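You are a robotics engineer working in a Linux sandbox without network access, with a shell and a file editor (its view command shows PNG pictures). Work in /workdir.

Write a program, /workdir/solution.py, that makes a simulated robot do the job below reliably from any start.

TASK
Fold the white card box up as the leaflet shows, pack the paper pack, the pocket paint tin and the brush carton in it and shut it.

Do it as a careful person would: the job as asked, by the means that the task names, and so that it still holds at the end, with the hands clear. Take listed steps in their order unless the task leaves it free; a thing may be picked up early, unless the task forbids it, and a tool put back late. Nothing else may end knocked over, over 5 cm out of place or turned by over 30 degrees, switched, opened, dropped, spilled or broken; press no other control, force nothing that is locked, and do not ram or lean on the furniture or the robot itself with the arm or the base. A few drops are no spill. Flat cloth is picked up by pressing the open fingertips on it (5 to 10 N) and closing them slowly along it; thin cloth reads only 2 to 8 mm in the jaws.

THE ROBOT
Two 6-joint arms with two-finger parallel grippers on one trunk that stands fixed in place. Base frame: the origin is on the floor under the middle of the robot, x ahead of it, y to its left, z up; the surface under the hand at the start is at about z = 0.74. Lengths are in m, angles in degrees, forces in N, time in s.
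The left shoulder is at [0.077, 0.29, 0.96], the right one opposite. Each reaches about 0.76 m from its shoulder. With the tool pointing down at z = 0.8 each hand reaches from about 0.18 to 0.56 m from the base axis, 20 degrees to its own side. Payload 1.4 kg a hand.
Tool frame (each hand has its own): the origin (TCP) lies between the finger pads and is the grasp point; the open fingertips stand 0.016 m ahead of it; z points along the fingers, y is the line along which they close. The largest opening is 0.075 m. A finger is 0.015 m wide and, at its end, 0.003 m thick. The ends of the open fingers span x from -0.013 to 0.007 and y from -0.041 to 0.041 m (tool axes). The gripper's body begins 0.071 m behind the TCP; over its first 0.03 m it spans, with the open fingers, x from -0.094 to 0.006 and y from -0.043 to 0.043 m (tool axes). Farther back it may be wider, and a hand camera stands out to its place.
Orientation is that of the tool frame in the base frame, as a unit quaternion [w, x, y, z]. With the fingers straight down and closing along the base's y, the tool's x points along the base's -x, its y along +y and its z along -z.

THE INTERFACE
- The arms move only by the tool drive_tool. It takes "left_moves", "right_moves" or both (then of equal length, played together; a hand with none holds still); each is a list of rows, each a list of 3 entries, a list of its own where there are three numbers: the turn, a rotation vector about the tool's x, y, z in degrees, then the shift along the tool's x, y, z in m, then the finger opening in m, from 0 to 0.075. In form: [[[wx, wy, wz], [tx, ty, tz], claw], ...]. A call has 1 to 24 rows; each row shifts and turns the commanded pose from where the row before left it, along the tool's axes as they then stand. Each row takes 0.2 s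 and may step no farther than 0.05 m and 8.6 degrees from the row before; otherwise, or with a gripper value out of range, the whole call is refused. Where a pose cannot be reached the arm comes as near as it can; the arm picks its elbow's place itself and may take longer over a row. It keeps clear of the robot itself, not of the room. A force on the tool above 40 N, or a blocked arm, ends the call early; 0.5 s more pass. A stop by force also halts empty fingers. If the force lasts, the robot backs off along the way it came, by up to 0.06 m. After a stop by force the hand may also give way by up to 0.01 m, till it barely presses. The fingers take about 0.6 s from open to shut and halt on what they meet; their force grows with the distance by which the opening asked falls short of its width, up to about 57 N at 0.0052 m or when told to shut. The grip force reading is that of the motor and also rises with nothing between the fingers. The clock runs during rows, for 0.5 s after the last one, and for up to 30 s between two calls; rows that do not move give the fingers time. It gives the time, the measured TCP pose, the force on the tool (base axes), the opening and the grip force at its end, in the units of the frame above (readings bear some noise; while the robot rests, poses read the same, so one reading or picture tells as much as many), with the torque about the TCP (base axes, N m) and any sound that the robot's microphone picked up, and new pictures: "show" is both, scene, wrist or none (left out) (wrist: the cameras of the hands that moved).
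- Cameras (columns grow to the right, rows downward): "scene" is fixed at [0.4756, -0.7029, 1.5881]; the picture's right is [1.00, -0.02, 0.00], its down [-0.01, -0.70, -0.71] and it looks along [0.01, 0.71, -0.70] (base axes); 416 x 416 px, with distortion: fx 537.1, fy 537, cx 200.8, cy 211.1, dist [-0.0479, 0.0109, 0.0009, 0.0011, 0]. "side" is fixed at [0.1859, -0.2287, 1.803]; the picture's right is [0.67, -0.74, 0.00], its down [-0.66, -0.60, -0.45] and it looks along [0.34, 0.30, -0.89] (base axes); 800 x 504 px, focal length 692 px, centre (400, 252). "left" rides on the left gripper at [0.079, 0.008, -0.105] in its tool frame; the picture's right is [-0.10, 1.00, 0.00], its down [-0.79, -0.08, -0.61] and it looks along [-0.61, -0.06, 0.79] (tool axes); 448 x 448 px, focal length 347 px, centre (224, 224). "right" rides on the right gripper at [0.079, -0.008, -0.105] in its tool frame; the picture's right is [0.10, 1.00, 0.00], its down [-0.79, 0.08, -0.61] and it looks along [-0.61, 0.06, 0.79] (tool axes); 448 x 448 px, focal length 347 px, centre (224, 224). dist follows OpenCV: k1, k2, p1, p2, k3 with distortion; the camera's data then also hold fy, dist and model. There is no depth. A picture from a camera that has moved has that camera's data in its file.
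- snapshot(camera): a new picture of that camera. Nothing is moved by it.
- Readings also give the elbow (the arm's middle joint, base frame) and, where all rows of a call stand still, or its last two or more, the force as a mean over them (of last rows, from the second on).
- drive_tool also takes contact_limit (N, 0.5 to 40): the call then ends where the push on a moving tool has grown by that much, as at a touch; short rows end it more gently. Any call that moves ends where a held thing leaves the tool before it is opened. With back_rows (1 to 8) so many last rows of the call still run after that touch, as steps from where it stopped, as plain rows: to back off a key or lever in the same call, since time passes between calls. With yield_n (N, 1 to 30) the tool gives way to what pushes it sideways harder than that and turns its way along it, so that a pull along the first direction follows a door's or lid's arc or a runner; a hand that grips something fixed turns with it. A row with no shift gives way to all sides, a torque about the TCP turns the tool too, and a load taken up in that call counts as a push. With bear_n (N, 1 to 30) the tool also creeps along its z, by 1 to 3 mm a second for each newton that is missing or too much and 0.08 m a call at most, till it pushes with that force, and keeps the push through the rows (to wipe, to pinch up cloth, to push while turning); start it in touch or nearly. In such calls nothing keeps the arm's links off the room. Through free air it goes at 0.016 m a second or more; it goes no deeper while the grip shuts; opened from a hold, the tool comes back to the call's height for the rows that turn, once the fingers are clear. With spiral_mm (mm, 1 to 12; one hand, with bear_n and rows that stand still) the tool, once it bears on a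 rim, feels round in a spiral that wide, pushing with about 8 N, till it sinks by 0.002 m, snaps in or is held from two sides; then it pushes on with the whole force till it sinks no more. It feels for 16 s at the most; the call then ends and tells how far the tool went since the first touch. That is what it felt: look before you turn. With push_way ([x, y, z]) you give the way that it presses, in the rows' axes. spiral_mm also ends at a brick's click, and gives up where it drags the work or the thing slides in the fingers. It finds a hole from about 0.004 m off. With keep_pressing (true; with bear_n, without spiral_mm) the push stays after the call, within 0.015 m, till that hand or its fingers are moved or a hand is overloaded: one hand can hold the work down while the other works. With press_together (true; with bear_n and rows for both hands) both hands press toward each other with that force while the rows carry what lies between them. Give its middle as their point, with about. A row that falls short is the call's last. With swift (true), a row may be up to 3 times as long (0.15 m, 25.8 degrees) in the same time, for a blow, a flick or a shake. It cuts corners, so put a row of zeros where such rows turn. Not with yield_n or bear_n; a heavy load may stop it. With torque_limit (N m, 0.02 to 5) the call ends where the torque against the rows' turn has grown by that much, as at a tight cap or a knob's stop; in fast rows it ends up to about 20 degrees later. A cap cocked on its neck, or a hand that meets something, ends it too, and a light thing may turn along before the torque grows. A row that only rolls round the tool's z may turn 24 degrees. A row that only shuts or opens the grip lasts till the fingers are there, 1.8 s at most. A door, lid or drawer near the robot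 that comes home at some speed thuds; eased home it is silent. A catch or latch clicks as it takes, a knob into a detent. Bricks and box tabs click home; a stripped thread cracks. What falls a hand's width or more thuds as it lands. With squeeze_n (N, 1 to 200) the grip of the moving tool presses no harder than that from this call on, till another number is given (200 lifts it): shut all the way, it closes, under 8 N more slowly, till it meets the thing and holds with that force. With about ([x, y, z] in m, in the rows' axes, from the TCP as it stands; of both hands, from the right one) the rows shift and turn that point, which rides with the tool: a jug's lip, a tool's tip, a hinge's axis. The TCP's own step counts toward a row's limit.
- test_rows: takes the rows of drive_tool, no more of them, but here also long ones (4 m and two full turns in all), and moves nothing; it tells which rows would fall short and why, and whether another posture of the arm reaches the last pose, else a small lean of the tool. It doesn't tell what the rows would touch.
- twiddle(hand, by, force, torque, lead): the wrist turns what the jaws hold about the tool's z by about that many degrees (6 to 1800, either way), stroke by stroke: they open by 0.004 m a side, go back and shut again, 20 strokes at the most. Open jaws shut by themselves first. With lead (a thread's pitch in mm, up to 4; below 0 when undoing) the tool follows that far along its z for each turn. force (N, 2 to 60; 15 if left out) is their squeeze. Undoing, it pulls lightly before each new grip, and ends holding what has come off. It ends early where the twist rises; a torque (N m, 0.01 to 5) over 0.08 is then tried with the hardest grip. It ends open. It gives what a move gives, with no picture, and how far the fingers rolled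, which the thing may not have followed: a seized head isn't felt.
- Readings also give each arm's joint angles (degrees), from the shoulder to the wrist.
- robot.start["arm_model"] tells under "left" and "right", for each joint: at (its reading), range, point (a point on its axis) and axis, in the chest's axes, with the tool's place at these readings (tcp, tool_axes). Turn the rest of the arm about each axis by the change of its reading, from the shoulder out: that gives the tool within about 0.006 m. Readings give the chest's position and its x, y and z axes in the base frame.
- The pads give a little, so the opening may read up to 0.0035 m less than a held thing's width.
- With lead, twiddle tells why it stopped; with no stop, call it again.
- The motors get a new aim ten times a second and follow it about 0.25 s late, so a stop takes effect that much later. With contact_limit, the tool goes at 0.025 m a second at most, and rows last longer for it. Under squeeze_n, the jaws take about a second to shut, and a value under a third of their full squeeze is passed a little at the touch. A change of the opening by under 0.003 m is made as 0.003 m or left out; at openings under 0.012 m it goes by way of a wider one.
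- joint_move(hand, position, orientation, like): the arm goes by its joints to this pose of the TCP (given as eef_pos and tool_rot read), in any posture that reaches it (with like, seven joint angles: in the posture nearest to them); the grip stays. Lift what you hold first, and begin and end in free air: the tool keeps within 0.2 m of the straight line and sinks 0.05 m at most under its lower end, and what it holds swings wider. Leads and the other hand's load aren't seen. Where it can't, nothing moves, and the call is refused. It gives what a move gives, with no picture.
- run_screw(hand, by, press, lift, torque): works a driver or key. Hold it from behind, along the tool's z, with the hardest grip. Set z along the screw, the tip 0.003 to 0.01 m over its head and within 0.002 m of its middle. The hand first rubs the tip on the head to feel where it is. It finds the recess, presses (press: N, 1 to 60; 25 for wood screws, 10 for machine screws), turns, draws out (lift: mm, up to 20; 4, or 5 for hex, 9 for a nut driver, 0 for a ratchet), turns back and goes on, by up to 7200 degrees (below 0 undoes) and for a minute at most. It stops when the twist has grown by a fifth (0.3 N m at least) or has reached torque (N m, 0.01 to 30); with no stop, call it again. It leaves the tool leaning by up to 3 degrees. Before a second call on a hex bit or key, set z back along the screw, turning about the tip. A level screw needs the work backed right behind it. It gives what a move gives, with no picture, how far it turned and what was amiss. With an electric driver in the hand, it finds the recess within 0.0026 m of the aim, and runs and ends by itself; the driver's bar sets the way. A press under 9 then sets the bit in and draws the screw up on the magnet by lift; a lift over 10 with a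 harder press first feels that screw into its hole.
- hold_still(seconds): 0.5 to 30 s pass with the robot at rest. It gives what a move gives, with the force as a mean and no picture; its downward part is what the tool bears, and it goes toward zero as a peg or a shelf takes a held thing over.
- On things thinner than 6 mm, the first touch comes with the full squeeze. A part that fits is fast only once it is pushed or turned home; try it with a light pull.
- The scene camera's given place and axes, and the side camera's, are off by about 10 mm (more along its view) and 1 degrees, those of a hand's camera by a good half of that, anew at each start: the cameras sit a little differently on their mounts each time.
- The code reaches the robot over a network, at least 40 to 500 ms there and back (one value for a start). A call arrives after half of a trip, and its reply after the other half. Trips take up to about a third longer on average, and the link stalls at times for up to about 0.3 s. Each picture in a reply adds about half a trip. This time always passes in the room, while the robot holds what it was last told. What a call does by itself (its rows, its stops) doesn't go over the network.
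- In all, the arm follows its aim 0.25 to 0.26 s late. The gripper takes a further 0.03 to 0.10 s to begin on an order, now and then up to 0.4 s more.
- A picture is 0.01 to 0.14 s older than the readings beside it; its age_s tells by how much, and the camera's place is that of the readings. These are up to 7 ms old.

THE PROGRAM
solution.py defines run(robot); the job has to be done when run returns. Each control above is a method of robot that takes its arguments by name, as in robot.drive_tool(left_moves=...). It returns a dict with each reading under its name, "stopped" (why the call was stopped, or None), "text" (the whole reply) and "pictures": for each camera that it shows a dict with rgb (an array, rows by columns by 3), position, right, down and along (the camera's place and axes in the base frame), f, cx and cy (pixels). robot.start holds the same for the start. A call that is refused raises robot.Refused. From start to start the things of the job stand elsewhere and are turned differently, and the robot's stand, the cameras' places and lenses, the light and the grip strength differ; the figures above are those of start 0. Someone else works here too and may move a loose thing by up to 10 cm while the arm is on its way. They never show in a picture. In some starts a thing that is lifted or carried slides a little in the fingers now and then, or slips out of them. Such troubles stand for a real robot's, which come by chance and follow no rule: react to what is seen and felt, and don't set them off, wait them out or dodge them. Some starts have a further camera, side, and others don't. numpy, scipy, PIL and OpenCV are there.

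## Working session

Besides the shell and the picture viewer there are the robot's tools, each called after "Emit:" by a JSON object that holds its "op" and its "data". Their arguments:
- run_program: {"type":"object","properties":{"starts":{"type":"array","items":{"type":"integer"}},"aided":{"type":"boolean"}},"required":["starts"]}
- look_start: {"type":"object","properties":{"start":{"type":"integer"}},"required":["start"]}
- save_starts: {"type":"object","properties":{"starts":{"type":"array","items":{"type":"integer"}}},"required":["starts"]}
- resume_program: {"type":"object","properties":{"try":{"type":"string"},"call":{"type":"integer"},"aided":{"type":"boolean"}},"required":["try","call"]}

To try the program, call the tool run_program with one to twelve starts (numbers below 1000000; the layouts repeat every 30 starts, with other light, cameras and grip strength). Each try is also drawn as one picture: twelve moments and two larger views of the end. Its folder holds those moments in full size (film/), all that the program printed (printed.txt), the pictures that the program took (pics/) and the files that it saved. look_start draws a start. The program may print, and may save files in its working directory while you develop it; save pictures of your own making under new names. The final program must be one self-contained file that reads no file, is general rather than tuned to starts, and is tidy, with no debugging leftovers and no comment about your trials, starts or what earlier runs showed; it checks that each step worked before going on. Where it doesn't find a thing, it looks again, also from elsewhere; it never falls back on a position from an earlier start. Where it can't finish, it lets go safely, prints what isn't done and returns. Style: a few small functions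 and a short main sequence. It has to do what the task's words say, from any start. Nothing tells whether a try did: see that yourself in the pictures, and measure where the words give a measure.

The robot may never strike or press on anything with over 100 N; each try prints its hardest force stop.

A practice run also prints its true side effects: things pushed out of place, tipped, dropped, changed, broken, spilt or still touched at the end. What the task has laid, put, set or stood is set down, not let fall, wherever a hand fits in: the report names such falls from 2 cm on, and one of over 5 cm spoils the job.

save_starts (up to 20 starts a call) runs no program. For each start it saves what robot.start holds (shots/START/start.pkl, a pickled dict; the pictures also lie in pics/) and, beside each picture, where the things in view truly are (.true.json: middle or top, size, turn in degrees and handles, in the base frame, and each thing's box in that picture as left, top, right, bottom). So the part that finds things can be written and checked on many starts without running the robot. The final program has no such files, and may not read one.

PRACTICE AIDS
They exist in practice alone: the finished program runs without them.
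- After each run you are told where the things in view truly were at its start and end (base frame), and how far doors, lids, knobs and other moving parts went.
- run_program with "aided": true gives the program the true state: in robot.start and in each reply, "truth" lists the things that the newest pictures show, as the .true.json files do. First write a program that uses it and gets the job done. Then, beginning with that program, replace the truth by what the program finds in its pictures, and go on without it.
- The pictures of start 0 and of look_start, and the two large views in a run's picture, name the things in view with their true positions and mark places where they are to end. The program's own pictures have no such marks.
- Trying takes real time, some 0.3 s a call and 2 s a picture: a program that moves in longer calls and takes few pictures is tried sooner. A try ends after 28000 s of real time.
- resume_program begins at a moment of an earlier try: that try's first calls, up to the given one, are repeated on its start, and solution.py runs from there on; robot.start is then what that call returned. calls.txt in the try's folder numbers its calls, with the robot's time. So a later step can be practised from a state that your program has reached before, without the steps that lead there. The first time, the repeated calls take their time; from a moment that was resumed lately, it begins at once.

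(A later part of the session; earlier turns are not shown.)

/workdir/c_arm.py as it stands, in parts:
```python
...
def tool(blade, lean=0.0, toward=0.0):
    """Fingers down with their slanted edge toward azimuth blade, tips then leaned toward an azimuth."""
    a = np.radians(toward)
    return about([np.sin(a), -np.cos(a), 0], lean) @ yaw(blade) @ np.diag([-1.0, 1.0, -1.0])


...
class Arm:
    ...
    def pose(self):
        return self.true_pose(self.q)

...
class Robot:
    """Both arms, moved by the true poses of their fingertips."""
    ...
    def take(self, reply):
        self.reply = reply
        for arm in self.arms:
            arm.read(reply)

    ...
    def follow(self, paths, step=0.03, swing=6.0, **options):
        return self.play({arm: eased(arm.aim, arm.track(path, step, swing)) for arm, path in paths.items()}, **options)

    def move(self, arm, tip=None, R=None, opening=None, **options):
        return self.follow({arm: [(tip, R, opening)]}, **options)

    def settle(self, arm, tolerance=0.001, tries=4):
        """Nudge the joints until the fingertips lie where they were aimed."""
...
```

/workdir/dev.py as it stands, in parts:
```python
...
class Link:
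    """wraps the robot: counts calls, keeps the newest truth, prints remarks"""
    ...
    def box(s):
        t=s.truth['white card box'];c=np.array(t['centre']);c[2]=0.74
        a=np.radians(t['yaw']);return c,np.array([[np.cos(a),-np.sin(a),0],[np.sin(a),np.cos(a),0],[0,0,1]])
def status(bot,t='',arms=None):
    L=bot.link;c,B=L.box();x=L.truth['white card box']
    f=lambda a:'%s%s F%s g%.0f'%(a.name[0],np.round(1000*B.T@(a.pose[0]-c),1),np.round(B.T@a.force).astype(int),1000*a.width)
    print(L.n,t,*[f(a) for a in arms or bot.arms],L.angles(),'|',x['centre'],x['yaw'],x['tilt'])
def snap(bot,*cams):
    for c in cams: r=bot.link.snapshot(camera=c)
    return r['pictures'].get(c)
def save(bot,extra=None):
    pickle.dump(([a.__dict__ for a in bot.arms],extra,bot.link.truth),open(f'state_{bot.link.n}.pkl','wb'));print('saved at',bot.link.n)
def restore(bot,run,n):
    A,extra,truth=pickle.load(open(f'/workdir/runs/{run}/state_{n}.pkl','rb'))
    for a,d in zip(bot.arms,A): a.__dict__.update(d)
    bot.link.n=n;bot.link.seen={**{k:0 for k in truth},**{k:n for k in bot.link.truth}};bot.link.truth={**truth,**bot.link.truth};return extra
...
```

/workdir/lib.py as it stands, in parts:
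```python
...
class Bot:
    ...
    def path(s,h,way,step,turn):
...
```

Emit:
{"op": "run_program", "data": {"starts": [18], "aided": true}}

```text
start 18: the program ran to its end; ended at 67 s after 25 calls; force stops 0; side effects: none; picture: runs/013_start18/film.png
truly, at the start (base frame, m): white card box middle [0.425, 0.082, 0.741], turned 0.0 degrees; paper pack middle [0.293, -0.107, 0.748], turned 147.0 degrees; white card box inside top [0.425, 0.083, 0.743], turned 0.0 degrees; pocket paint tin middle [0.311, -0.221, 0.749], turned -162.0 degrees; brush carton middle [0.585, -0.137, 0.748], turned -134.0 degrees; white card box left side middle [0.313, 0.081, 0.741], turned to 0.0 degrees (shut 90.0, open 0.0); white card box left back ear middle [0.313, 0.182, 0.741], turned to 0.0 degrees (shut 90.0, open 0.0); white card box left front ear middle [0.313, -0.021, 0.741], turned to -0.0 degrees (shut 90.0, open 0.0); white card box back wall middle [0.424, 0.183, 0.741], turned to -0.0 degrees (shut 90.0, open 0.0); white card box front wall middle [0.425, -0.02, 0.741], turned to -0.0 degrees (shut 90.0, open 0.0); white card box wall top middle [0.425, -0.049, 0.741], turned to -0.0 degrees (shut 90.0, open 0.0); white card box left lid wing middle [0.323, 0.283, 0.741], turned to 0.0 degrees (shut 90.0, open 0.0); white card box inner wall middle [0.425, -0.077, 0.741], turned to -0.0 degrees (shut 90.0, open 0.0); white card box lid middle [0.424, 0.28, 0.741], turned to 0.0 degrees (shut 90.0, open 0.0); white card box right side middle [0.536, 0.082, 0.741], turned to 0.0 degrees (shut 90.0, open 0.0); white card box right back ear middle [0.536, 0.183, 0.741], turned to 0.0 degrees (shut 90.0, open 0.0)
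truly, at the end (base frame, m): white card box middle [0.417, 0.096, 0.742], turned -2.0 degrees; paper pack middle [0.293, -0.107, 0.748], turned 147.0 degrees; white card box inside top [0.417, 0.098, 0.743], turned -2.0 degrees; pocket paint tin middle [0.311, -0.221, 0.749], turned -162.0 degrees; brush carton middle [0.585, -0.137, 0.748], turned -134.0 degrees; white card box lid flap middle [0.427, 0.384, 0.751], turned to 26.5 degrees (shut 90.0, open 0.0); white card box lid middle [0.424, 0.294, 0.742], turned to 0.0 degrees (shut 90.0, open 0.0); white card box left lid wing middle [0.323, 0.301, 0.742], turned to 0.0 degrees (shut 90.0, open 0.0); white card box right lid wing middle [0.525, 0.293, 0.742], turned to 0.0 degrees (shut 90.0, open 0.0); white card box back wall middle [0.42, 0.198, 0.742], turned to -0.0 degrees (shut 90.0, open 0.0); white card box left back ear middle [0.309, 0.201, 0.742], turned to 0.0 degrees (shut 90.0, open 0.0); white card box right back ear middle [0.532, 0.193, 0.742], turned to 0.0 degrees (shut 90.0, open 0.0); white page block middle [0.484, 0.666, 0.801], turned 0.0 degrees; white card box left side middle [0.305, 0.1, 0.742], turned to 0.0 degrees (shut 90.0, open 0.0); white card box right side middle [0.528, 0.092, 0.742], turned to 0.0 degrees (shut 90.0, open 0.0); blue divider middle [0.49, 0.711, 0.801], turned 0.0 degrees
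truly, parts that move: white card box left side turns from 90 (shut) to 0 (open) degrees: 0 at the start, 0 to 0 on the way, 0 at the end; white card box left back ear turns from 90 (shut) to 0 (open) degrees: 0 at the start, 0 to 0 on the way, 0 at the end; white card box left front ear turns from 90 (shut) to 0 (open) degrees: -0 at the start, -0 to -0 on the way, -0 at the end; white card box back wall turns from 90 (shut) to 0 (open) degrees: -0 at the start, -0 to 0.1 on the way, -0 at the end; white card box front wall turns from 90 (shut) to 0 (open) degrees: -0 at the start, -0 to -0 on the way, -0 at the end; white card box wall top turns from 90 (shut) to 0 (open) degrees: -0 at the start, -0 to -0 on the way, -0 at the end; white card box left lid wing turns from 90 (shut) to 0 (open) degrees: 0 at the start, 0 to 0 on the way, 0 at the end; white card box inner wall turns from 90 (shut) to 0 (open) degrees: -0 at the start, -0 to -0 on the way, -0 at the end
4  gf0.0 l[-23.  295.6   1.8] F[-3 -2 17] g60  | [0.425, 0.082, 0.741] 0.0 0
6  gf6.7 l[-22.8 299.3   1. ] F[-2  1 16] g39  | [0.425, 0.084, 0.742] 0.0 0
7 fast gf0.0 l[-21.3 281.4   6. ] F[0 0 4] g0 flap=4 | [0.427, 0.091, 0.742] 0.0 0
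9  gf0.1 l[-20.7 286.1  13.1] F[-2  1  5] g20 flap=2 | [0.427, 0.091, 0.742] 0.0 0
10  gf0.1 l[-20.2 289.9  64.6] F[ 0 -1 -1] g20 flap=5 | [0.426, 0.09, 0.742] 0.0 0
16  gf0.1 l[-22.1 296.    1.9] F[-2 -3 16] g60 flap=5 | [0.426, 0.09, 0.742] 0.0 0
18  gf9.0 l[-22.  300.2   0.9] F[-1  1 16] g39 flap=5 | [0.426, 0.092, 0.742] 0.0 0
19 fast gf10.0 l[-21.2 285.8  20.4] F[-4 -2  8] g37 flap=60 | [0.417, 0.096, 0.742] -2.0 0
21  gf0.0 l[-20.5 289.6  27.8] F[-2 -2 11] g57 flap=26 | [0.417, 0.096, 0.742] -2.0 0
22  gf0.1 l[-19.1 292.7  80.3] F[ 1 -1 -1] g57 flap=26 | [0.417, 0.096, 0.742] -2.0 0
saved at 22
23  gf0.1 l[-19.1 292.7  80.3] F[ 1 -1 -1] g57 flap=26 | [0.417, 0.096, 0.742] -2.0 0
24  gf0.1 l[-19.1 292.7  80.3] F[ 1 -1 -1] g57 flap=26 | [0.417, 0.096, 0.742] -2.0 0
25  gf0.1 l[-19.1 292.7  80.3] F[ 1 -1 -1] g57 flap=26 | [0.417, 0.096, 0.742] -2.0 0
```

```bash
cd /workdir; cat > solution.py <<'E'
import sys; sys.path.insert(0,'/workdir')
from c_arm import *
from dev import *
def run(robot):
    bot=Robot(Link(robot));L,R=bot.arms
    restore(bot,'013_start18',22)
    st=lambda t='':status(bot,t+' gf%.1f'%bot.reply['left_grip_force'],[L])
    def hold(s): bot.take(bot.link.hold_still(seconds=s))
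    depth=0.02
    for ang,dw in[(0,0),(0,20),(-25,0),(-45,0),(-45,20)]:
        print('---',ang,dw)
        c,B=bot.link.box(); P=lambda x,y,z:c+B@np.array([x,y,z])
        T=lambda t:B@tool(0,t,90)
        fin=lambda y,z,t,g:P(-0.02,y,z)+T(t)@[0,g/2,0]
        bot.move(L,fin(0.270,0.05,-4,0.06),T(-4),0.06,squeeze_n=200); bot.settle(L)
        bot.move(L,fin(0.270,-0.01,-4,0.06),step=0.005); st()
        bot.move(L,opening=0.0,squeeze_n=20); 
        for k in range(3):
            bot.move(L,fin(0.270,-0.01,-4,L.width)); st()
        bot.move(L,fin(0.270,-0.005,-ang,L.width),T(-ang),swing=4); st('turned')
        if dw: hold(dw); st()
        if ang==0 and not dw: snap(bot,'left')
        bot.move(L,fin(0.270,0.0,0,L.width),T(0),swing=4); st('back')
        bot.move(L,fin(0.270,0.01,0,0.06),opening=0.06);st()
        bot.move(L,L.pose[0]+[0,0,0.05]); st()
    hold(20);st()
    save(bot)
E
```

```text
(no output)
```

Emit:
{"op": "resume_program", "data": {"try": "013_start18", "call": 22, "aided": true}}

```text
start 18: the program ran to its end; ended at 193 s after 69 calls; force stops 0; side effects: none; picture: runs/014_start18/film.png
truly, at the start (base frame, m): white card box middle [0.425, 0.082, 0.741], turned 0.0 degrees; paper pack middle [0.293, -0.107, 0.748], turned 147.0 degrees; white card box inside top [0.425, 0.083, 0.743], turned 0.0 degrees; pocket paint tin middle [0.311, -0.221, 0.749], turned -162.0 degrees; brush carton middle [0.585, -0.137, 0.748], turned -134.0 degrees; white card box left side middle [0.313, 0.081, 0.741], turned to 0.0 degrees (shut 90.0, open 0.0); white card box left back ear middle [0.313, 0.182, 0.741], turned to 0.0 degrees (shut 90.0, open 0.0); white card box left front ear middle [0.313, -0.021,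 0.741], turned to -0.0 degrees (shut 90.0, open 0.0); white card box back wall middle [0.424, 0.183, 0.741], turned to -0.0 degrees (shut 90.0, open 0.0); white card box front wall middle [0.425, -0.02, 0.741], turned to -0.0 degrees (shut 90.0, open 0.0); white card box wall top middle [0.425, -0.049, 0.741], turned to -0.0 degrees (shut 90.0, open 0.0); white card box left lid wing middle [0.323, 0.283, 0.741], turned to 0.0 degrees (shut 90.0, open 0.0); white card box inner wall middle [0.425, -0.077, 0.741], turned to -0.0 degrees (shut 90.0, open 0.0); white card box lid middle [0.424, 0.28, 0.741], turned to 0.0 degrees (shut 90.0, open 0.0); white card box right side middle [0.536, 0.082, 0.741], turned to 0.0 degrees (shut 90.0, open 0.0); white card box right back ear middle [0.536, 0.183, 0.741], turned to 0.0 degrees (shut 90.0, open 0.0)
truly, at the end (base frame, m): white card box middle [0.412, 0.084, 0.742], turned -5.0 degrees; paper pack middle [0.287, -0.112, 0.748], turned 145.0 degrees; white card box inside top [0.412, 0.086, 0.743], turned -5.0 degrees; pocket paint tin middle [0.311, -0.221, 0.749], turned -162.0 degrees; brush carton middle [0.585, -0.137, 0.748], turned -134.0 degrees; white card box lid flap middle [0.436, 0.357, 0.762], turned to 76.4 degrees (shut 90.0, open 0.0); white card box lid middle [0.43, 0.281, 0.741], turned to 0.0 degrees (shut 90.0, open 0.0); white card box left lid wing middle [0.329, 0.293, 0.742], turned to 0.6 degrees (shut 90.0, open 0.0); white card box right lid wing middle [0.53, 0.276, 0.742], turned to 0.1 degrees (shut 90.0, open 0.0); white card box back wall middle [0.421, 0.185, 0.742], turned to -0.0 degrees (shut 90.0, open 0.0); white card box left back ear middle [0.31, 0.194, 0.742], turned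 to 0.1 degrees (shut 90.0, open 0.0); white card box right back ear middle [0.532, 0.175, 0.742], turned to 0.1 degrees (shut 90.0, open 0.0); white page block middle [0.484, 0.666, 0.801], turned 0.0 degrees; white card box left side middle [0.301, 0.094, 0.742], turned to 0.3 degrees (shut 90.0, open 0.0); white card box right side middle [0.523, 0.074, 0.742], turned to 0.0 degrees (shut 90.0, open 0.0); blue divider middle [0.49, 0.711, 0.801], turned 0.0 degrees
truly, parts that move: white card box left side turns from 90 (shut) to 0 (open) degrees: 0 at the start, 0 to 0.3 on the way, 0.3 at the end; white card box left back ear turns from 90 (shut) to 0 (open) degrees: 0 at the start, 0 to 0.1 on the way, 0.1 at the end; white card box left front ear turns from 90 (shut) to 0 (open) degrees: -0 at the start, -0 to -0 on the way, -0 at the end; white card box back wall turns from 90 (shut) to 0 (open) degrees: -0 at the start, -0.1 to 0.1 on the way, -0 at the end; white card box front wall turns from 90 (shut) to 0 (open) degrees: -0 at the start, -0 to -0 on the way, 0 at the end; white card box wall top turns from 90 (shut) to 0 (open) degrees: -0 at the start, -0 to -0 on the way, -0 at the end; white card box left lid wing turns from 90 (shut) to 0 (open) degrees: 0 at the start, 0 to 0.6 on the way, 0.6 at the end; white card box inner wall turns from 90 (shut) to 0 (open) degrees: -0 at the start, -0 to -0 on the way, -0 at the end
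 0
48  gf0.0 l[-13.7 307.2  20. ] F[-3 -1  1] g60 flap=27 | [0.417, 0.094, 0.742] -2.0 0
49  gf0.1 l[-16.5 311.3  65.1] F[ 0  0 -1] g60 flap=27 | [0.417, 0.094, 0.742] -2.0 0
--- -25 0
55  gf0.0 l[-24.9 298.8   2.8] F[-1 -2 13] g60 flap=27 | [0.417, 0.094, 0.742] -2.0 0
57  gf3.2 l[-22.6 295.7   3. ] F[-1  2  5] g36 flap=26 | [0.417, 0.099, 0.742] -2.0 0
58  gf11.5 l[-22.1 295.8   6.2] F[ 0  5 10] g30 flap=32 | [0.417, 0.099, 0.742] -2.0 0
59  gf13.7 l[-22.2 295.8   7.5] F[ 0  6 10] g28 flap=34 | [0.417, 0.099, 0.742] -2.0 0
60 turned gf15.6 l[-22.7 286.7  19.5] F[-1  0 14] g21 flap=73 | [0.417, 0.099, 0.742] -2.0 0
61 back gf48.7 l[-23.1 278.5  15.2] F[-2  0 10] g2 flap=89 | [0.418, 0.098, 0.742] -2.0 0
62  gf0.0 l[-27.2 304.8   8. ] F[ 0 -1 -2] g60 flap=42 | [0.418, 0.087, 0.742] -3.0 0
63  gf0.0 l[-27.5 302.   54.3] F[-1  0 -2] g60 flap=42 | [0.418, 0.087, 0.742] -3.0 0
--- -45 0
68  gf0.0 l[-21.2 300.1   3. ] F[-1 -1 10] g60 flap=42 | [0.418, 0.087, 0.742] -3.0 0
70  gf0.1 l[-19.7 293.7   3.1] F[3 3 7] g35 flap=40 | [0.419, 0.094, 0.742] -3.0 0
71  gf0.5 l[-19.5 285.9   3.5] F[2 4 6] g21 flap=56 | [0.419, 0.095, 0.742] -3.0 0
72  gf4.7 l[-20.4 276.6   4.1] F[1 3 8] g4 flap=82 | [0.42, 0.095, 0.742] -3.0 0
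73 turned gf22.8 l[-16.9 276.9  13. ] F[-2  2 12] g16 lid=2 flap=107 | [0.413, 0.081, 0.742] -4.0 0
74 back gf19.5 l[-20.5 279.2   6.2] F[-4 -2  6] g2 flap=89 | [0.413, 0.086, 0.742] -4.0 0
75  gf0.0 l[-19.9 302.4  10.9] F[-2 -1  0] g60 flap=60 | [0.413, 0.084, 0.742] -4.0 0
76  gf0.1 l[-20.9 300.4  57. ] F[ 0  0 -1] g60 flap=60 | [0.413, 0.084, 0.742] -4.0 0
--- -45 20
81  gf0.1 l[-27.5 298.5   2.6] F[ 1 -1 12] g60 flap=60 | [0.413, 0.084, 0.742] -4.0 0
83  gf0.2 l[-26.4 294.8   2.9] F[1 2 8] g37 flap=59 | [0.413, 0.088, 0.742] -4.0 0
84  gf0.0 l[-26.7 288.    2.9] F[2 3 9] g25 flap=59 | [0.414, 0.089, 0.742] -4.0 0
85  gf0.9 l[-26.5 277.9   3.9] F[2 1 9] g5 flap=80 | [0.414, 0.09, 0.742] -4.0 0
86 turned gf22.6 l[-26.8 271.    6. ] F[-3  1  9] g4 LW=1 flap=128 | [0.412, 0.08, 0.742] -6.0 0
87  gf19.3 l[-26.9 270.8   5.9] F[-1  0  8] g3 LW=1 flap=129 | [0.412, 0.08, 0.742] -6.0 0
88 back gf21.4 l[-24.8 277.2   7.2] F[-5  0  5] g2 LW=1 flap=91 | [0.412, 0.085, 0.742] -5.0 0
89  gf0.0 l[-22.4 300.6  12.8] F[0 0 0] g60 LW=1 flap=76 | [0.412, 0.084, 0.742] -5.0 0
90  gf0.0 l[-23.8 300.5  60.2] F[ 0  0 -2] g60 LW=1 flap=76 | [0.412, 0.084, 0.742] -5.0 0
91  gf0.1 l[-24.8 300.2  60.6] F[-1  0 -2] g60 LW=1 flap=76 | [0.412, 0.084, 0.742] -5.0 0
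saved at 91
```

```bash
cd /workdir; head -24 runs/014_start18/printed.txt | cut -c1-110
```

```text
--- 0 0
25  gf0.1 l[-21.8 299.5   3. ] F[-1 -1 11] g60 flap=26 | [0.417, 0.096, 0.742] -2.0 0
27  gf8.9 l[-19.2 295.4   5.4] F[-1  5  8] g32 flap=29 | [0.417, 0.101, 0.742] -2.0 0
28  gf14.2 l[-17.9 296.    8.3] F[ 0  5 11] g27 flap=35 | [0.416, 0.1, 0.742] -2.0 0
29  gf15.0 l[-17.8 295.8   9.4] F[-1  6 10] g25 flap=38 | [0.416, 0.1, 0.742] -2.0 0
30 turned gf15.4 l[-17.7 294.5  14.4] F[ 1  3 10] g21 flap=47 | [0.416, 0.1, 0.742] -2.0 0
32 back gf10.6 l[-17.7 293.1  17.3] F[2 5 8] g18 flap=53 | [0.416, 0.1, 0.742] -2.0 0
33  gf0.1 l[-15.5 306.2  20.6] F[-2 -1  0] g60 flap=27 | [0.417, 0.095, 0.742] -2.0 0
34  gf0.1 l[-18.9 309.1  65.7] F[-1  0 -2] g60 flap=27 | [0.417, 0.095, 0.742] -2.0 0
--- 0 20
40  gf0.1 l[-22.2 299.5   2.8] F[-1 -1 12] g60 flap=27 | [0.417, 0.095, 0.742] -2.0 0
42  gf12.7 l[-19.7 296.2   6.1] F[-1  4 10] g31 flap=30 | [0.417, 0.099, 0.742] -2.0 0
43  gf12.8 l[-19.6 296.4   7.8] F[ 0  5 10] g28 flap=33 | [0.417, 0.099, 0.742] -2.0 0
44  gf14.6 l[-19.8 296.    9.6] F[ 0  5 11] g25 flap=36 | [0.417, 0.099, 0.742] -2.0 0
45 turned gf15.5 l[-19.5 294.9  13.8] F[2 5 9] g22 flap=45 | [0.417, 0.099, 0.742] -2.0 0
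46  gf17.0 l[-19.5 294.8  14.4] F[ 1  3 10] g21 flap=46 | [0.417, 0.099, 0.742] -2.0 0
47 back gf12.3 l[-19.3 293.8  17. ] F[0 4 9] g18 flap=51 | [0.417, 0.099, 0.742] -2.0 0
48  gf0.0 l[-13.7 307.2  20. ] F[-3 -1  1] g60 flap=27 | [0.417, 0.094, 0.742] -2.0 0
49  gf0.1 l[-16.5 311.3  65.1] F[ 0  0 -1] g60 flap=27 | [0.417, 0.094, 0.742] -2.0 0
--- -25 0
55  gf0.0 l[-24.9 298.8   2.8] F[-1 -2 13] g60 flap=27 | [0.417, 0.094, 0.742] -2.0 0
57  gf3.2 l[-22.6 295.7   3. ] F[-1  2  5] g36 flap=26 | [0.417, 0.099, 0.742] -2.0 0
58  gf11.5 l[-22.1 295.8   6.2] F[ 0  5 10] g30 flap=32 | [0.417, 0.099, 0.742] -2.0 0
59  gf13.7 l[-22.2 295.8   7.5] F[ 0  6 10] g28 flap=34 | [0.417, 0.099, 0.742] -2.0 0
```

```bash
cd /workdir; cat > solution.py <<'E'
import sys; sys.path.insert(0,'/workdir')
from c_arm import *
from dev import *
def run(robot):
    bot=Robot(Link(robot));L,R=bot.arms
    restore(bot,'014_start18',91)
    st=lambda t='':status(bot,t,[L])
    def hold(s): bot.take(bot.link.hold_still(seconds=s))
    c,B=bot.link.box(); P=lambda x,y,z:c+B@np.array([x,y,z])
    bot.move(R,P(0,-0.05,0.08),tool(60,30,60),0.0)
    bot.move(R,P(0,-0.05,-0.012),step=0.01)
    T=B@tool(0,5,-90)
    bot.move(L,P(0,0.31,0.07),T,0.0,squeeze_n=200)
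    arc=lambda a,r=0.032,o=0.005:P(0.008,0.2696+r*np.cos(np.radians(a))+o*np.sin(np.radians(a)),0.0014+r*np.sin(np.radians(a))-o*np.cos(np.radians(a)))
    for ang,dw in[(130,0),(130,0),(130,20),(150,0),(165,0),(190,0),(190,5),(200,20)]:
        bot.follow({L:[(P(0.008,0.31,0.06),None,None),(arc(50),None,None)]})
        bot.follow({L:[(arc(a),None,None) for a in [*range(60,ang,15),ang]]},step=0.01); st((ang,dw))
        if dw: hold(dw); st()
        bot.follow({L:[(arc(a,0.04),None,None) for a in range(min(ang,180)-15,50,-15)]},step=0.01)
        bot.move(L,P(0.008,0.31,0.06)); st('   rest')
    hold(20);st()
    save(bot)
E
```

```text
(no output)
```

Emit:
{"op": "resume_program", "data": {"try": "014_start18", "call": 91, "aided": true}}

```text
start 18: the program ran to its end; ended at 339 s after 39 calls; force stops 0; side effects: kit box is still touched; picture: runs/015_start18/film.png
truly, at the start (base frame, m): white card box middle [0.425, 0.082, 0.741], turned 0.0 degrees; paper pack middle [0.293, -0.107, 0.748], turned 147.0 degrees; white card box inside top [0.425, 0.083, 0.743], turned 0.0 degrees; pocket paint tin middle [0.311, -0.221, 0.749], turned -162.0 degrees; brush carton middle [0.585, -0.137, 0.748], turned -134.0 degrees; white card box left side middle [0.313, 0.081, 0.741], turned to 0.0 degrees (shut 90.0, open 0.0); white card box left back ear middle [0.313, 0.182, 0.741], turned to 0.0 degrees (shut 90.0, open 0.0); white card box left front ear middle [0.313, -0.021, 0.741], turned to -0.0 degrees (shut 90.0, open 0.0); white card box back wall middle [0.424, 0.183, 0.741], turned to -0.0 degrees (shut 90.0, open 0.0); white card box front wall middle [0.425, -0.02, 0.741], turned to -0.0 degrees (shut 90.0, open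 0.0); white card box wall top middle [0.425, -0.049, 0.741], turned to -0.0 degrees (shut 90.0, open 0.0); white card box left lid wing middle [0.323, 0.283, 0.741], turned to 0.0 degrees (shut 90.0, open 0.0); white card box inner wall middle [0.425, -0.077, 0.741], turned to -0.0 degrees (shut 90.0, open 0.0); white card box lid middle [0.424, 0.28, 0.741], turned to 0.0 degrees (shut 90.0, open 0.0); white card box right side middle [0.536, 0.082, 0.741], turned to 0.0 degrees (shut 90.0, open 0.0); white card box right back ear middle [0.536, 0.183, 0.741], turned to 0.0 degrees (shut 90.0, open 0.0)
truly, at the end (base frame, m): white card box middle [0.419, 0.094, 0.741], turned -5.0 degrees; paper pack middle [0.287, -0.112, 0.748], turned 145.0 degrees; white card box inside top [0.419, 0.095, 0.743], turned -5.0 degrees; pocket paint tin middle [0.311, -0.221, 0.749], turned -162.0 degrees; brush carton middle [0.585, -0.137, 0.748], turned -134.0 degrees; white card box front wall middle [0.411, -0.008, 0.742], turned to 0.0 degrees (shut 90.0, open 0.0); white card box lid flap middle [0.442, 0.364, 0.762], turned to 83.8 degrees (shut 90.0, open 0.0); white card box wall top middle [0.408, -0.036, 0.742], turned to 0.0 degrees (shut 90.0, open 0.0); white card box inner wall middle [0.406, -0.064, 0.742], turned to 0.0 degrees (shut 90.0, open 0.0); white card box left front ear middle [0.299, 0.001, 0.742], turned to 0.0 degrees (shut 90.0, open 0.0); white card box lid middle [0.436, 0.291, 0.742], turned to -0.0 degrees (shut 90.0, open 0.0); white card box left side middle [0.308, 0.103, 0.742], turned to 0.3 degrees (shut 90.0, open 0.0); white card box right front ear middle [0.522, -0.018, 0.742], turned to 0.0 degrees (shut 90.0, open 0.0); white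 card box right side middle [0.53, 0.084, 0.742], turned to 0.0 degrees (shut 90.0, open 0.0); white card box right lid wing middle [0.537, 0.286, 0.742], turned to 0.1 degrees (shut 90.0, open 0.0); white card box left lid wing middle [0.335, 0.303, 0.742], turned to 0.6 degrees (shut 90.0, open 0.0)
truly, parts that move: white card box left side turns from 90 (shut) to 0 (open) degrees: 0 at the start, 0 to 0.3 on the way, 0.3 at the end; white card box left back ear turns from 90 (shut) to 0 (open) degrees: 0 at the start, 0 to 0.1 on the way, 0.1 at the end; white card box left front ear turns from 90 (shut) to 0 (open) degrees: -0 at the start, -0 to 0.1 on the way, 0 at the end; white card box back wall turns from 90 (shut) to 0 (open) degrees: -0 at the start, -0.1 to -0 on the way, -0 at the end; white card box front wall turns from 90 (shut) to 0 (open) degrees: -0 at the start, -0 to -0 on the way, 0 at the end; white card box wall top turns from 90 (shut) to 0 (open) degrees: -0 at the start, -0 to -0 on the way, 0 at the end; white card box left lid wing turns from 90 (shut) to 0 (open) degrees: 0 at the start, 0 to 0.6 on the way, 0.6 at the end; white card box inner wall turns from 90 (shut) to 0 (open) degrees: -0 at the start, -0 to -0 on the way, 0 at the end
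96 (130, 0) l[  3.8 263.3  24.4] F[2 5 2] g0 LW=1 flap=126 | [0.416, 0.088, 0.741] -5.0 0
98    rest l[  2.5 305.1  55.6] F[-1  0 -3] g0 LW=1? flap=76 | [0.416, 0.088, 0.741] -5.0 0
100 (130, 0) l[  4.7 262.8  27.7] F[3 3 0] g0 LW=1 flap=126 | [0.416, 0.088, 0.741] -5.0 0
102    rest l[  3.6 303.7  55. ] F[ 1 -1 -2] g0 LW=1? flap=76 | [0.416, 0.089, 0.741] -5.0 0
104 (130, 20) l[  4.2 262.9  27.5] F[4 4 0] g0 LW=1 flap=124 | [0.416, 0.089, 0.741] -5.0 0
105  l[  4.5 261.8  27.6] F[ 2  4 -1] g0 LW=1 flap=126 | [0.416, 0.089, 0.741] -5.0 0
107    rest l[  2.7 305.   55.6] F[-2 -1 -2] g0 LW=1? flap=76 | [0.416, 0.089, 0.741] -5.0 0
109 (150, 0) l[  4.5 257.4  19.9] F[2 4 2] g0 LW=1 flap=143 | [0.416, 0.089, 0.741] -5.0 0
111    rest l[  1.8 305.5  55.6] F[-1 -1 -1] g0 LW=1 flap=80 | [0.416, 0.089, 0.741] -5.0 0
113 (165, 0) l[  3.6 248.1  17.2] F[0 3 3] g0 LW=1 flap=157 | [0.417, 0.089, 0.741] -5.0 0
115    rest l[  1.9 304.3  54.5] F[-1  0 -2] g0 LW=1 flap=86 | [0.417, 0.09, 0.741] -5.0 0
117 (190, 0) l[  3.6 242.    8.6] F[-1  3  6] g0 LW=1 flap=172 | [0.417, 0.09, 0.741] -5.0 0
119    rest l[  1.6 302.6  54.5] F[-1  0 -1] g0 LW=1 flap=74 | [0.418, 0.091, 0.741] -5.0 0
121 (190, 5) l[  2.3 237.8   9.4] F[-1  2  6] g0 LW=1 flap=172 | [0.418, 0.091, 0.741] -5.0 0
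122  l[  2.3 237.8   9.3] F[-1  3  6] g0 LW=1 flap=172 | [0.418, 0.091, 0.741] -5.0 0
124    rest l[  1.  301.   55.7] F[ 0  0 -1] g0 LW=1 flap=83 | [0.418, 0.093, 0.741] -5.0 0
126 (200, 20) l[  2.1 235.8   8.8] F[-2  1 11] g0 LW=1 flap=172 | [0.418, 0.093, 0.741] -5.0 0
127  l[  2.1 235.9   8.8] F[-2  1  9] g0 LW=1 flap=172 | [0.418, 0.093, 0.741] -5.0 0
129    rest l[  3.4 301.4  57.2] F[-1 -1 -1] g0 LW=1 flap=84 | [0.419, 0.093, 0.741] -5.0 0
130  l[  2.2 300.4  57.5] F[-2 -1 -2] g0 LW=1 flap=84 | [0.419, 0.094, 0.741] -5.0 0
saved at 130
```

```bash
cd /workdir && ls && cat c_arm.py && cat dev.py && cat solution.py
```

```text
__pycache__
armfit.py
c_arm.py
dev.py
fits.pkl
flat.py
lib.py
mont.py
pics
refine.py
runs
shots
solution.py
start0
v
import re

import cv2
import numpy as np
from scipy.ndimage import map_coordinates
from scipy.optimize import nnls
from scipy.spatial.transform import Rotation

TABLE = 0.74
OPEN = 0.075
TIP = np.array([0.002, 0.0, 0.016])      # middle of the fingertips in the tool frame
UP = np.array([0.0, 0.0, 1.0])


class Failed(Exception):
    """A step could not be completed."""


# ---------------------------------------------------------------- geometry

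def unit(v):
    v = np.asarray(v, float)
    return v / np.linalg.norm(v)


def turn(rotvec):
    return cv2.Rodrigues(np.asarray(rotvec, float))[0]


def rotvec(R):
    return Rotation.from_matrix(R).as_rotvec()


def about(axis, degrees):
    return turn(unit(axis) * np.radians(degrees))


def yaw(degrees):
    return about(UP, degrees)


def squared(R):
    u, _, vt = np.linalg.svd(np.asarray(R, float))
    return u @ vt


def wrap(degrees):
    return (degrees + 180.0) % 360.0 - 180.0


def cross(a, b):
    return a[..., [1, 2, 0]] * b[..., [2, 0, 1]] - a[..., [2, 0, 1]] * b[..., [1, 2, 0]]


def tool(blade, lean=0.0, toward=0.0):
    """Fingers down with their slanted edge toward azimuth blade, tips then leaned toward an azimuth."""
    a = np.radians(toward)
    return about([np.sin(a), -np.cos(a), 0], lean) @ yaw(blade) @ np.diag([-1.0, 1.0, -1.0])


# ---------------------------------------------------------------- arms

class Arm:
    """Kinematics of one arm, with the errors of its joint readings and its friction."""

    JOINTS = [0, 1, 3, 4, 5, 6]
    LAG = np.array([0.35, 1.25, 0.8, 0.55, 0.7, 0.6])
    # joint zeros (deg), sag (deg per N m), camera turn (deg) and camera shift (mm)
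    SPREAD = np.array([1.2, 1.5, 1.5, 2.0, 2.0, 1.5, 0.12, 0.2, 0.5, 0.6, 0.6, 0.6, 5.0, 4.0, 4.0])

    def __init__(self, start, name):
        model, chest = start["arm_model"][name], np.array(start["chest position"])
        self.name = name
        self.zero = np.array(model["at"])[self.JOINTS]
        self.low, self.high = np.array(model["range"])[self.JOINTS].T
        self.low[2] = 22.0                   # a stretched elbow moves in jerks
        self.points = np.array(model["point"])[self.JOINTS] + chest
        self.axes = np.array([unit(model["axis"][j]) for j in self.JOINTS])
        self.home = squared(np.array(model["tool_axes"]).T)
        self.home_tip = np.array(model["tcp"]) + chest + self.home @ TIP
        self.error = np.zeros(len(self.SPREAD))
        self.q = self.zero.copy()
        self.read(start)
        self.command = self.forward(self.q)[:2]
        self.aim = self.q.copy()
        self.heading = np.zeros(6)
        self.trim = np.zeros(6)
        self.opening = min(self.width, OPEN)

    def forward(self, q):
        R, t, points, axes = np.eye(3), np.zeros(3), [], []
        for point, axis, angle in zip(self.points, self.axes, np.radians(q - self.zero)):
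            points.append(R @ point + t)
            axes.append(R @ axis)
            step = turn(axis * angle)
            t, R = R @ (point - step @ point) + t, R @ step
        return R @ self.home_tip + t, R @ self.home, np.array(points), np.array(axes)

    def inverse(self, tip, R, q):
        """Joint angles for a fingertip pose, and by how much they miss it."""
        for _ in range(50):
            p, S, points, axes = self.forward(q)
            miss = np.r_[tip - p, 0.2 * rotvec(R @ S.T)]
            if np.abs(miss).max() < 2e-5:
                break
            J = np.r_[cross(axes, p - points).T, 0.2 * axes.T]
            step = np.degrees(np.linalg.solve(J.T @ J + 2e-5 * np.eye(6), J.T @ miss))
            moved = np.clip(q + step * min(1.0, 25 / np.abs(step).max()), self.low, self.high)
            if np.abs(moved - q).max() < 1e-3:
                break
            q = moved
        return q, np.linalg.norm(miss)

    def load(self, q):
        """Gravity torque on the shoulder, elbow and wrist."""
        _, R, points, axes = self.forward(q)
        masses = [(1.2, (points[1] + points[2]) / 2), (0.9, (points[2] + points[3]) / 2),
                  (0.45, points[4]), (1.0, points[5] + 0.05 * R[:, 2])]
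        return np.array([sum(axes[j] @ cross(c - points[j], -9.8 * m * UP) for m, c in masses[j - 1:])
                         for j in (1, 2, 3)])

    def bend(self, load, error=None):
        """True minus read joint angles."""
        error = self.error if error is None else error
        return error[:6] + np.r_[0, error[6:9] * load, 0, 0]

    def true_pose(self, q):
        return self.forward(q + self.bend(self.load(q)))[:2]

    def solve(self, tip, R, near):
        q, miss = self.inverse(tip, R, near + self.error[:6])
        return q - self.bend(self.load(q)), miss

    def read(self, reply):
        angles = np.array(reply[self.name + "_joint angles"])[self.JOINTS]
        R = self.forward(angles)[1]
        self.q = self.inverse(np.array(reply[self.name + "_eef_pos"]) + R @ TIP, R, angles)[0]
        self.width = reply[self.name + "_grip_width"]
        self.force = np.array(reply[self.name + "_ft_force"])

    @property
    def pose(self):
        return self.true_pose(self.q)

    @property
    def goal(self):
        return self.true_pose(self.aim)

    def track(self, waypoints, step, swing):
        """Joint angles and openings along straight lines through (tip, orientation, opening)."""
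        (p, R), opening, q, out = self.goal, self.opening, self.aim, []
        for p1, R1, opening1 in waypoints:
            p1, R1 = p if p1 is None else p1, R if R1 is None else R1
            opening = opening if opening1 is None else opening1
            twist = rotvec(R.T @ R1)
            count = max(1, int(np.ceil(max(np.linalg.norm(p1 - p) / step,
                                           np.degrees(np.linalg.norm(twist)) / swing) - 1e-3)))
            for share in np.arange(1, count + 1) / count:
                q, miss = self.solve(p + (p1 - p) * share, R @ turn(twist * share), q)
                if miss > 0.004:
                    print('    unreachable', self.name, np.round(q), round(miss, 4))
                out.append((q, opening))
            p, R = p1, R1
        return out

    def row(self, q, opening):
        """The next row toward joint angles q; each joint is led by its friction lag."""
        moving = np.abs(q - self.aim) > 0.04
        heading = np.where(moving, np.sign(q - self.aim), self.heading)
        self.trim = np.where((heading == self.heading) & (np.abs(q - self.aim) < 2.0), self.trim, 0.0)
        self.heading = heading
        p1, R1 = self.forward(np.clip(q + self.trim + self.LAG * heading, self.low + 0.3, self.high - 0.3))[:2]
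        p, R = self.command
        twist, shift = np.degrees(rotvec(R.T @ R1)), R.T @ (p1 - R1 @ TIP - p + R @ TIP)
        twist *= min(1.0, 8.5 / (np.linalg.norm(twist) + 1e-9))
        shift *= min(1.0, 0.049 / (np.linalg.norm(shift) + 1e-9))
        R1 = R @ turn(np.radians(twist))
        self.command = (p - R @ TIP + R @ shift + R1 @ TIP, R1)
        self.aim, self.opening = q, float(np.clip(opening, 0.0, OPEN))
        return [twist.tolist(), shift.tolist(), self.opening]


def eased(q0, track):
    """The track with its last rows slowed down, so that the arm does not overshoot."""
    q1, opening = track[-1]
    q0 = track[-2][0] if len(track) > 1 else q0
    size = np.abs(q1 - q0).max()
    shares = [0.6, 0.9] if size > 2.0 else [0.75] if size > 0.8 else []
    return track[:-1] + [(q0 + share * (q1 - q0), opening) for share in shares] + track[-1:]


class Robot:
    """Both arms, moved by the true poses of their fingertips."""

    def __init__(self, link):
        self.link = link
        self.left, self.right = Arm(link.start, "left"), Arm(link.start, "right")
        self.arms = (self.left, self.right)
        self.reply = link.start

    def take(self, reply):
        self.reply = reply
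        for arm in self.arms:
            arm.read(reply)

    def play(self, tracks, **options):
        """Send the tracks; False if the robot stopped or held an arm back."""
        count = max(map(len, tracks.values()))
        for first in range(0, count, 24):
            rows = {arm.name + "_moves": [arm.row(*track[min(k, len(track) - 1)])
                                          for k in range(first, min(first + 24, count))]
                    for arm, track in tracks.items()}
            self.take(self.link.drive_tool(**rows, **options))
            if self.reply["stopped"] or "out of reach" in self.reply["text"]:
                for arm in tracks:
                    arm.command, arm.aim, arm.heading = arm.forward(arm.q)[:2], arm.q, np.zeros(6)
                return False
        return True

    def follow(self, paths, step=0.03, swing=6.0, **options):
        return self.play({arm: eased(arm.aim, arm.track(path, step, swing)) for arm, path in paths.items()}, **options)

    def move(self, arm, tip=None, R=None, opening=None, **options):
        return self.follow({arm: [(tip, R, opening)]}, **options)

    def settle(self, arm, tolerance=0.001, tries=4):
        """Nudge the joints until the fingertips lie where they were aimed."""
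        aim = arm.aim
        target = arm.forward(aim)[0]
        arm.aim, arm.trim = aim + arm.trim, np.zeros(6)
        for _ in range(tries):
            p, _, points, axes = arm.forward(arm.q)
            if np.linalg.norm(target - p) < tolerance:
                break
            J = np.radians(cross(axes, p - points).T) * 1000
            best = None
            for against in (np.zeros(6, bool), *np.eye(6, dtype=bool)[:5], arm.heading * (aim - arm.q) < -0.15):
                way = np.where(against | (arm.heading == 0), np.sign(aim - arm.q + 1e-9), arm.heading)
                step, cost = nnls(np.r_[J * way, 1.2 * np.eye(6)], np.r_[1000 * (target - p), 1.2 * way * (aim - arm.q)])
                cost += 0.5 * np.sum(way != arm.heading)
                if best is None or cost < best[0]:
                    best = cost, way, step
            _, way, step = best
            same = way == arm.heading
            arm.aim = np.where(same, arm.aim + way * step, arm.q + way * (step - 0.2 * arm.LAG))
            arm.heading = way
            self.play({arm: [(arm.aim, arm.opening)]})
        arm.trim, arm.aim = arm.aim - aim, aim

    def jump(self, arm, tip, R):
        """Go by the joints to a pose in free air."""
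        q, miss = arm.solve(tip, R, arm.aim)
        p, S = arm.forward(q)[:2]
        x, y, z, w = Rotation.from_matrix(S).as_quat()
        self.take(self.link.joint_move(hand=arm.name, position=(p - S @ TIP).tolist(), orientation=[w, x, y, z],
                                       like=np.insert(q, 2, 0.0).tolist()))
        arm.command, arm.aim, arm.heading = (p, S), q, np.zeros(6)
import pickle, numpy as np
np.set_printoptions(precision=4,suppress=True,linewidth=200)
SHORT={'left side':'L','right side':'R','left back ear':'LB','right back ear':'RB','left front ear':'LF','right front ear':'RF','back wall':'back','front wall':'front','wall top':'top','inner wall':'inner','lid':'lid','lid flap':'flap','left lid wing':'LW','right lid wing':'RW'}
class Link:
    """wraps the robot: counts calls, keeps the newest truth, prints remarks"""
    def __init__(s,robot,n=0):
        s.r=robot;s.start=robot.start;s.Refused=robot.Refused;s.n=n;s.truth={};s.seen={};s.note(robot.start)
    def note(s,r):
        for t in r.get('truth') or []:
            k=t['name'].replace('white card box ','');k=SHORT.get(k,k);s.truth[k]=t;s.seen[k]=s.n
    def __getattr__(s,name):
        def call(**kw):
            s.n+=1;r=getattr(s.r,name)(**kw);s.note(r)
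            if r['stopped']: print('  STOP',s.n,r['stopped'][:200])
            if name!='test_rows':
              for l in r['text'].split('\n'):
                if any(w in l for w in('short','sound','heard','click','thud')): print('  !',s.n,l[:220])
            return r
        return call
    def angles(s): return ' '.join('%s=%.0f%s'%(k,t['now'],'' if s.seen[k]==s.n else '?') for k,t in s.truth.items() if 'now' in t and abs(t['now'])>0.5)
    def box(s):
        t=s.truth['white card box'];c=np.array(t['centre']);c[2]=0.74
        a=np.radians(t['yaw']);return c,np.array([[np.cos(a),-np.sin(a),0],[np.sin(a),np.cos(a),0],[0,0,1]])
def status(bot,t='',arms=None):
    L=bot.link;c,B=L.box();x=L.truth['white card box']
    f=lambda a:'%s%s F%s g%.0f'%(a.name[0],np.round(1000*B.T@(a.pose[0]-c),1),np.round(B.T@a.force).astype(int),1000*a.width)
    print(L.n,t,*[f(a) for a in arms or bot.arms],L.angles(),'|',x['centre'],x['yaw'],x['tilt'])
def snap(bot,*cams):
    for c in cams: r=bot.link.snapshot(camera=c)
    return r['pictures'].get(c)
def save(bot,extra=None):
    pickle.dump(([a.__dict__ for a in bot.arms],extra,bot.link.truth),open(f'state_{bot.link.n}.pkl','wb'));print('saved at',bot.link.n)
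def restore(bot,run,n):
    A,extra,truth=pickle.load(open(f'/workdir/runs/{run}/state_{n}.pkl','rb'))
    for a,d in zip(bot.arms,A): a.__dict__.update(d)
    bot.link.n=n;bot.link.seen={**{k:0 for k in truth},**{k:n for k in bot.link.truth}};bot.link.truth={**truth,**bot.link.truth};return extra
CAL18={'left':[-1.4,1.4,-1.,3.9,-1.,-0.6,-0.02,-0.4,1.04,0.7,-0.1,-0.4,5.5,-2,-1.7],'right':[0.2,2.,-1.1,1.3,2.2,0.7,-0.09,-0.02,0.2,-0.2,0.1,0.7,-8.6,-1.3,3.5]}
import sys; sys.path.insert(0,'/workdir')
from c_arm import *
from dev import *
def run(robot):
    bot=Robot(Link(robot));L,R=bot.arms
    restore(bot,'014_start18',91)
    st=lambda t='':status(bot,t,[L])
    def hold(s): bot.take(bot.link.hold_still(seconds=s))
    c,B=bot.link.box(); P=lambda x,y,z:c+B@np.array([x,y,z])
    bot.move(R,P(0,-0.05,0.08),tool(60,30,60),0.0)
    bot.move(R,P(0,-0.05,-0.012),step=0.01)
    T=B@tool(0,5,-90)
    bot.move(L,P(0,0.31,0.07),T,0.0,squeeze_n=200)
    arc=lambda a,r=0.032,o=0.005:P(0.008,0.2696+r*np.cos(np.radians(a))+o*np.sin(np.radians(a)),0.0014+r*np.sin(np.radians(a))-o*np.cos(np.radians(a)))
    for ang,dw in[(130,0),(130,0),(130,20),(150,0),(165,0),(190,0),(190,5),(200,20)]:
        bot.follow({L:[(P(0.008,0.31,0.06),None,None),(arc(50),None,None)]})
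        bot.follow({L:[(arc(a),None,None) for a in [*range(60,ang,15),ang]]},step=0.01); st((ang,dw))
        if dw: hold(dw); st()
        bot.follow({L:[(arc(a,0.04),None,None) for a in range(min(ang,180)-15,50,-15)]},step=0.01)
        bot.move(L,P(0.008,0.31,0.06)); st('   rest')
    hold(20);st()
    save(bot)
```

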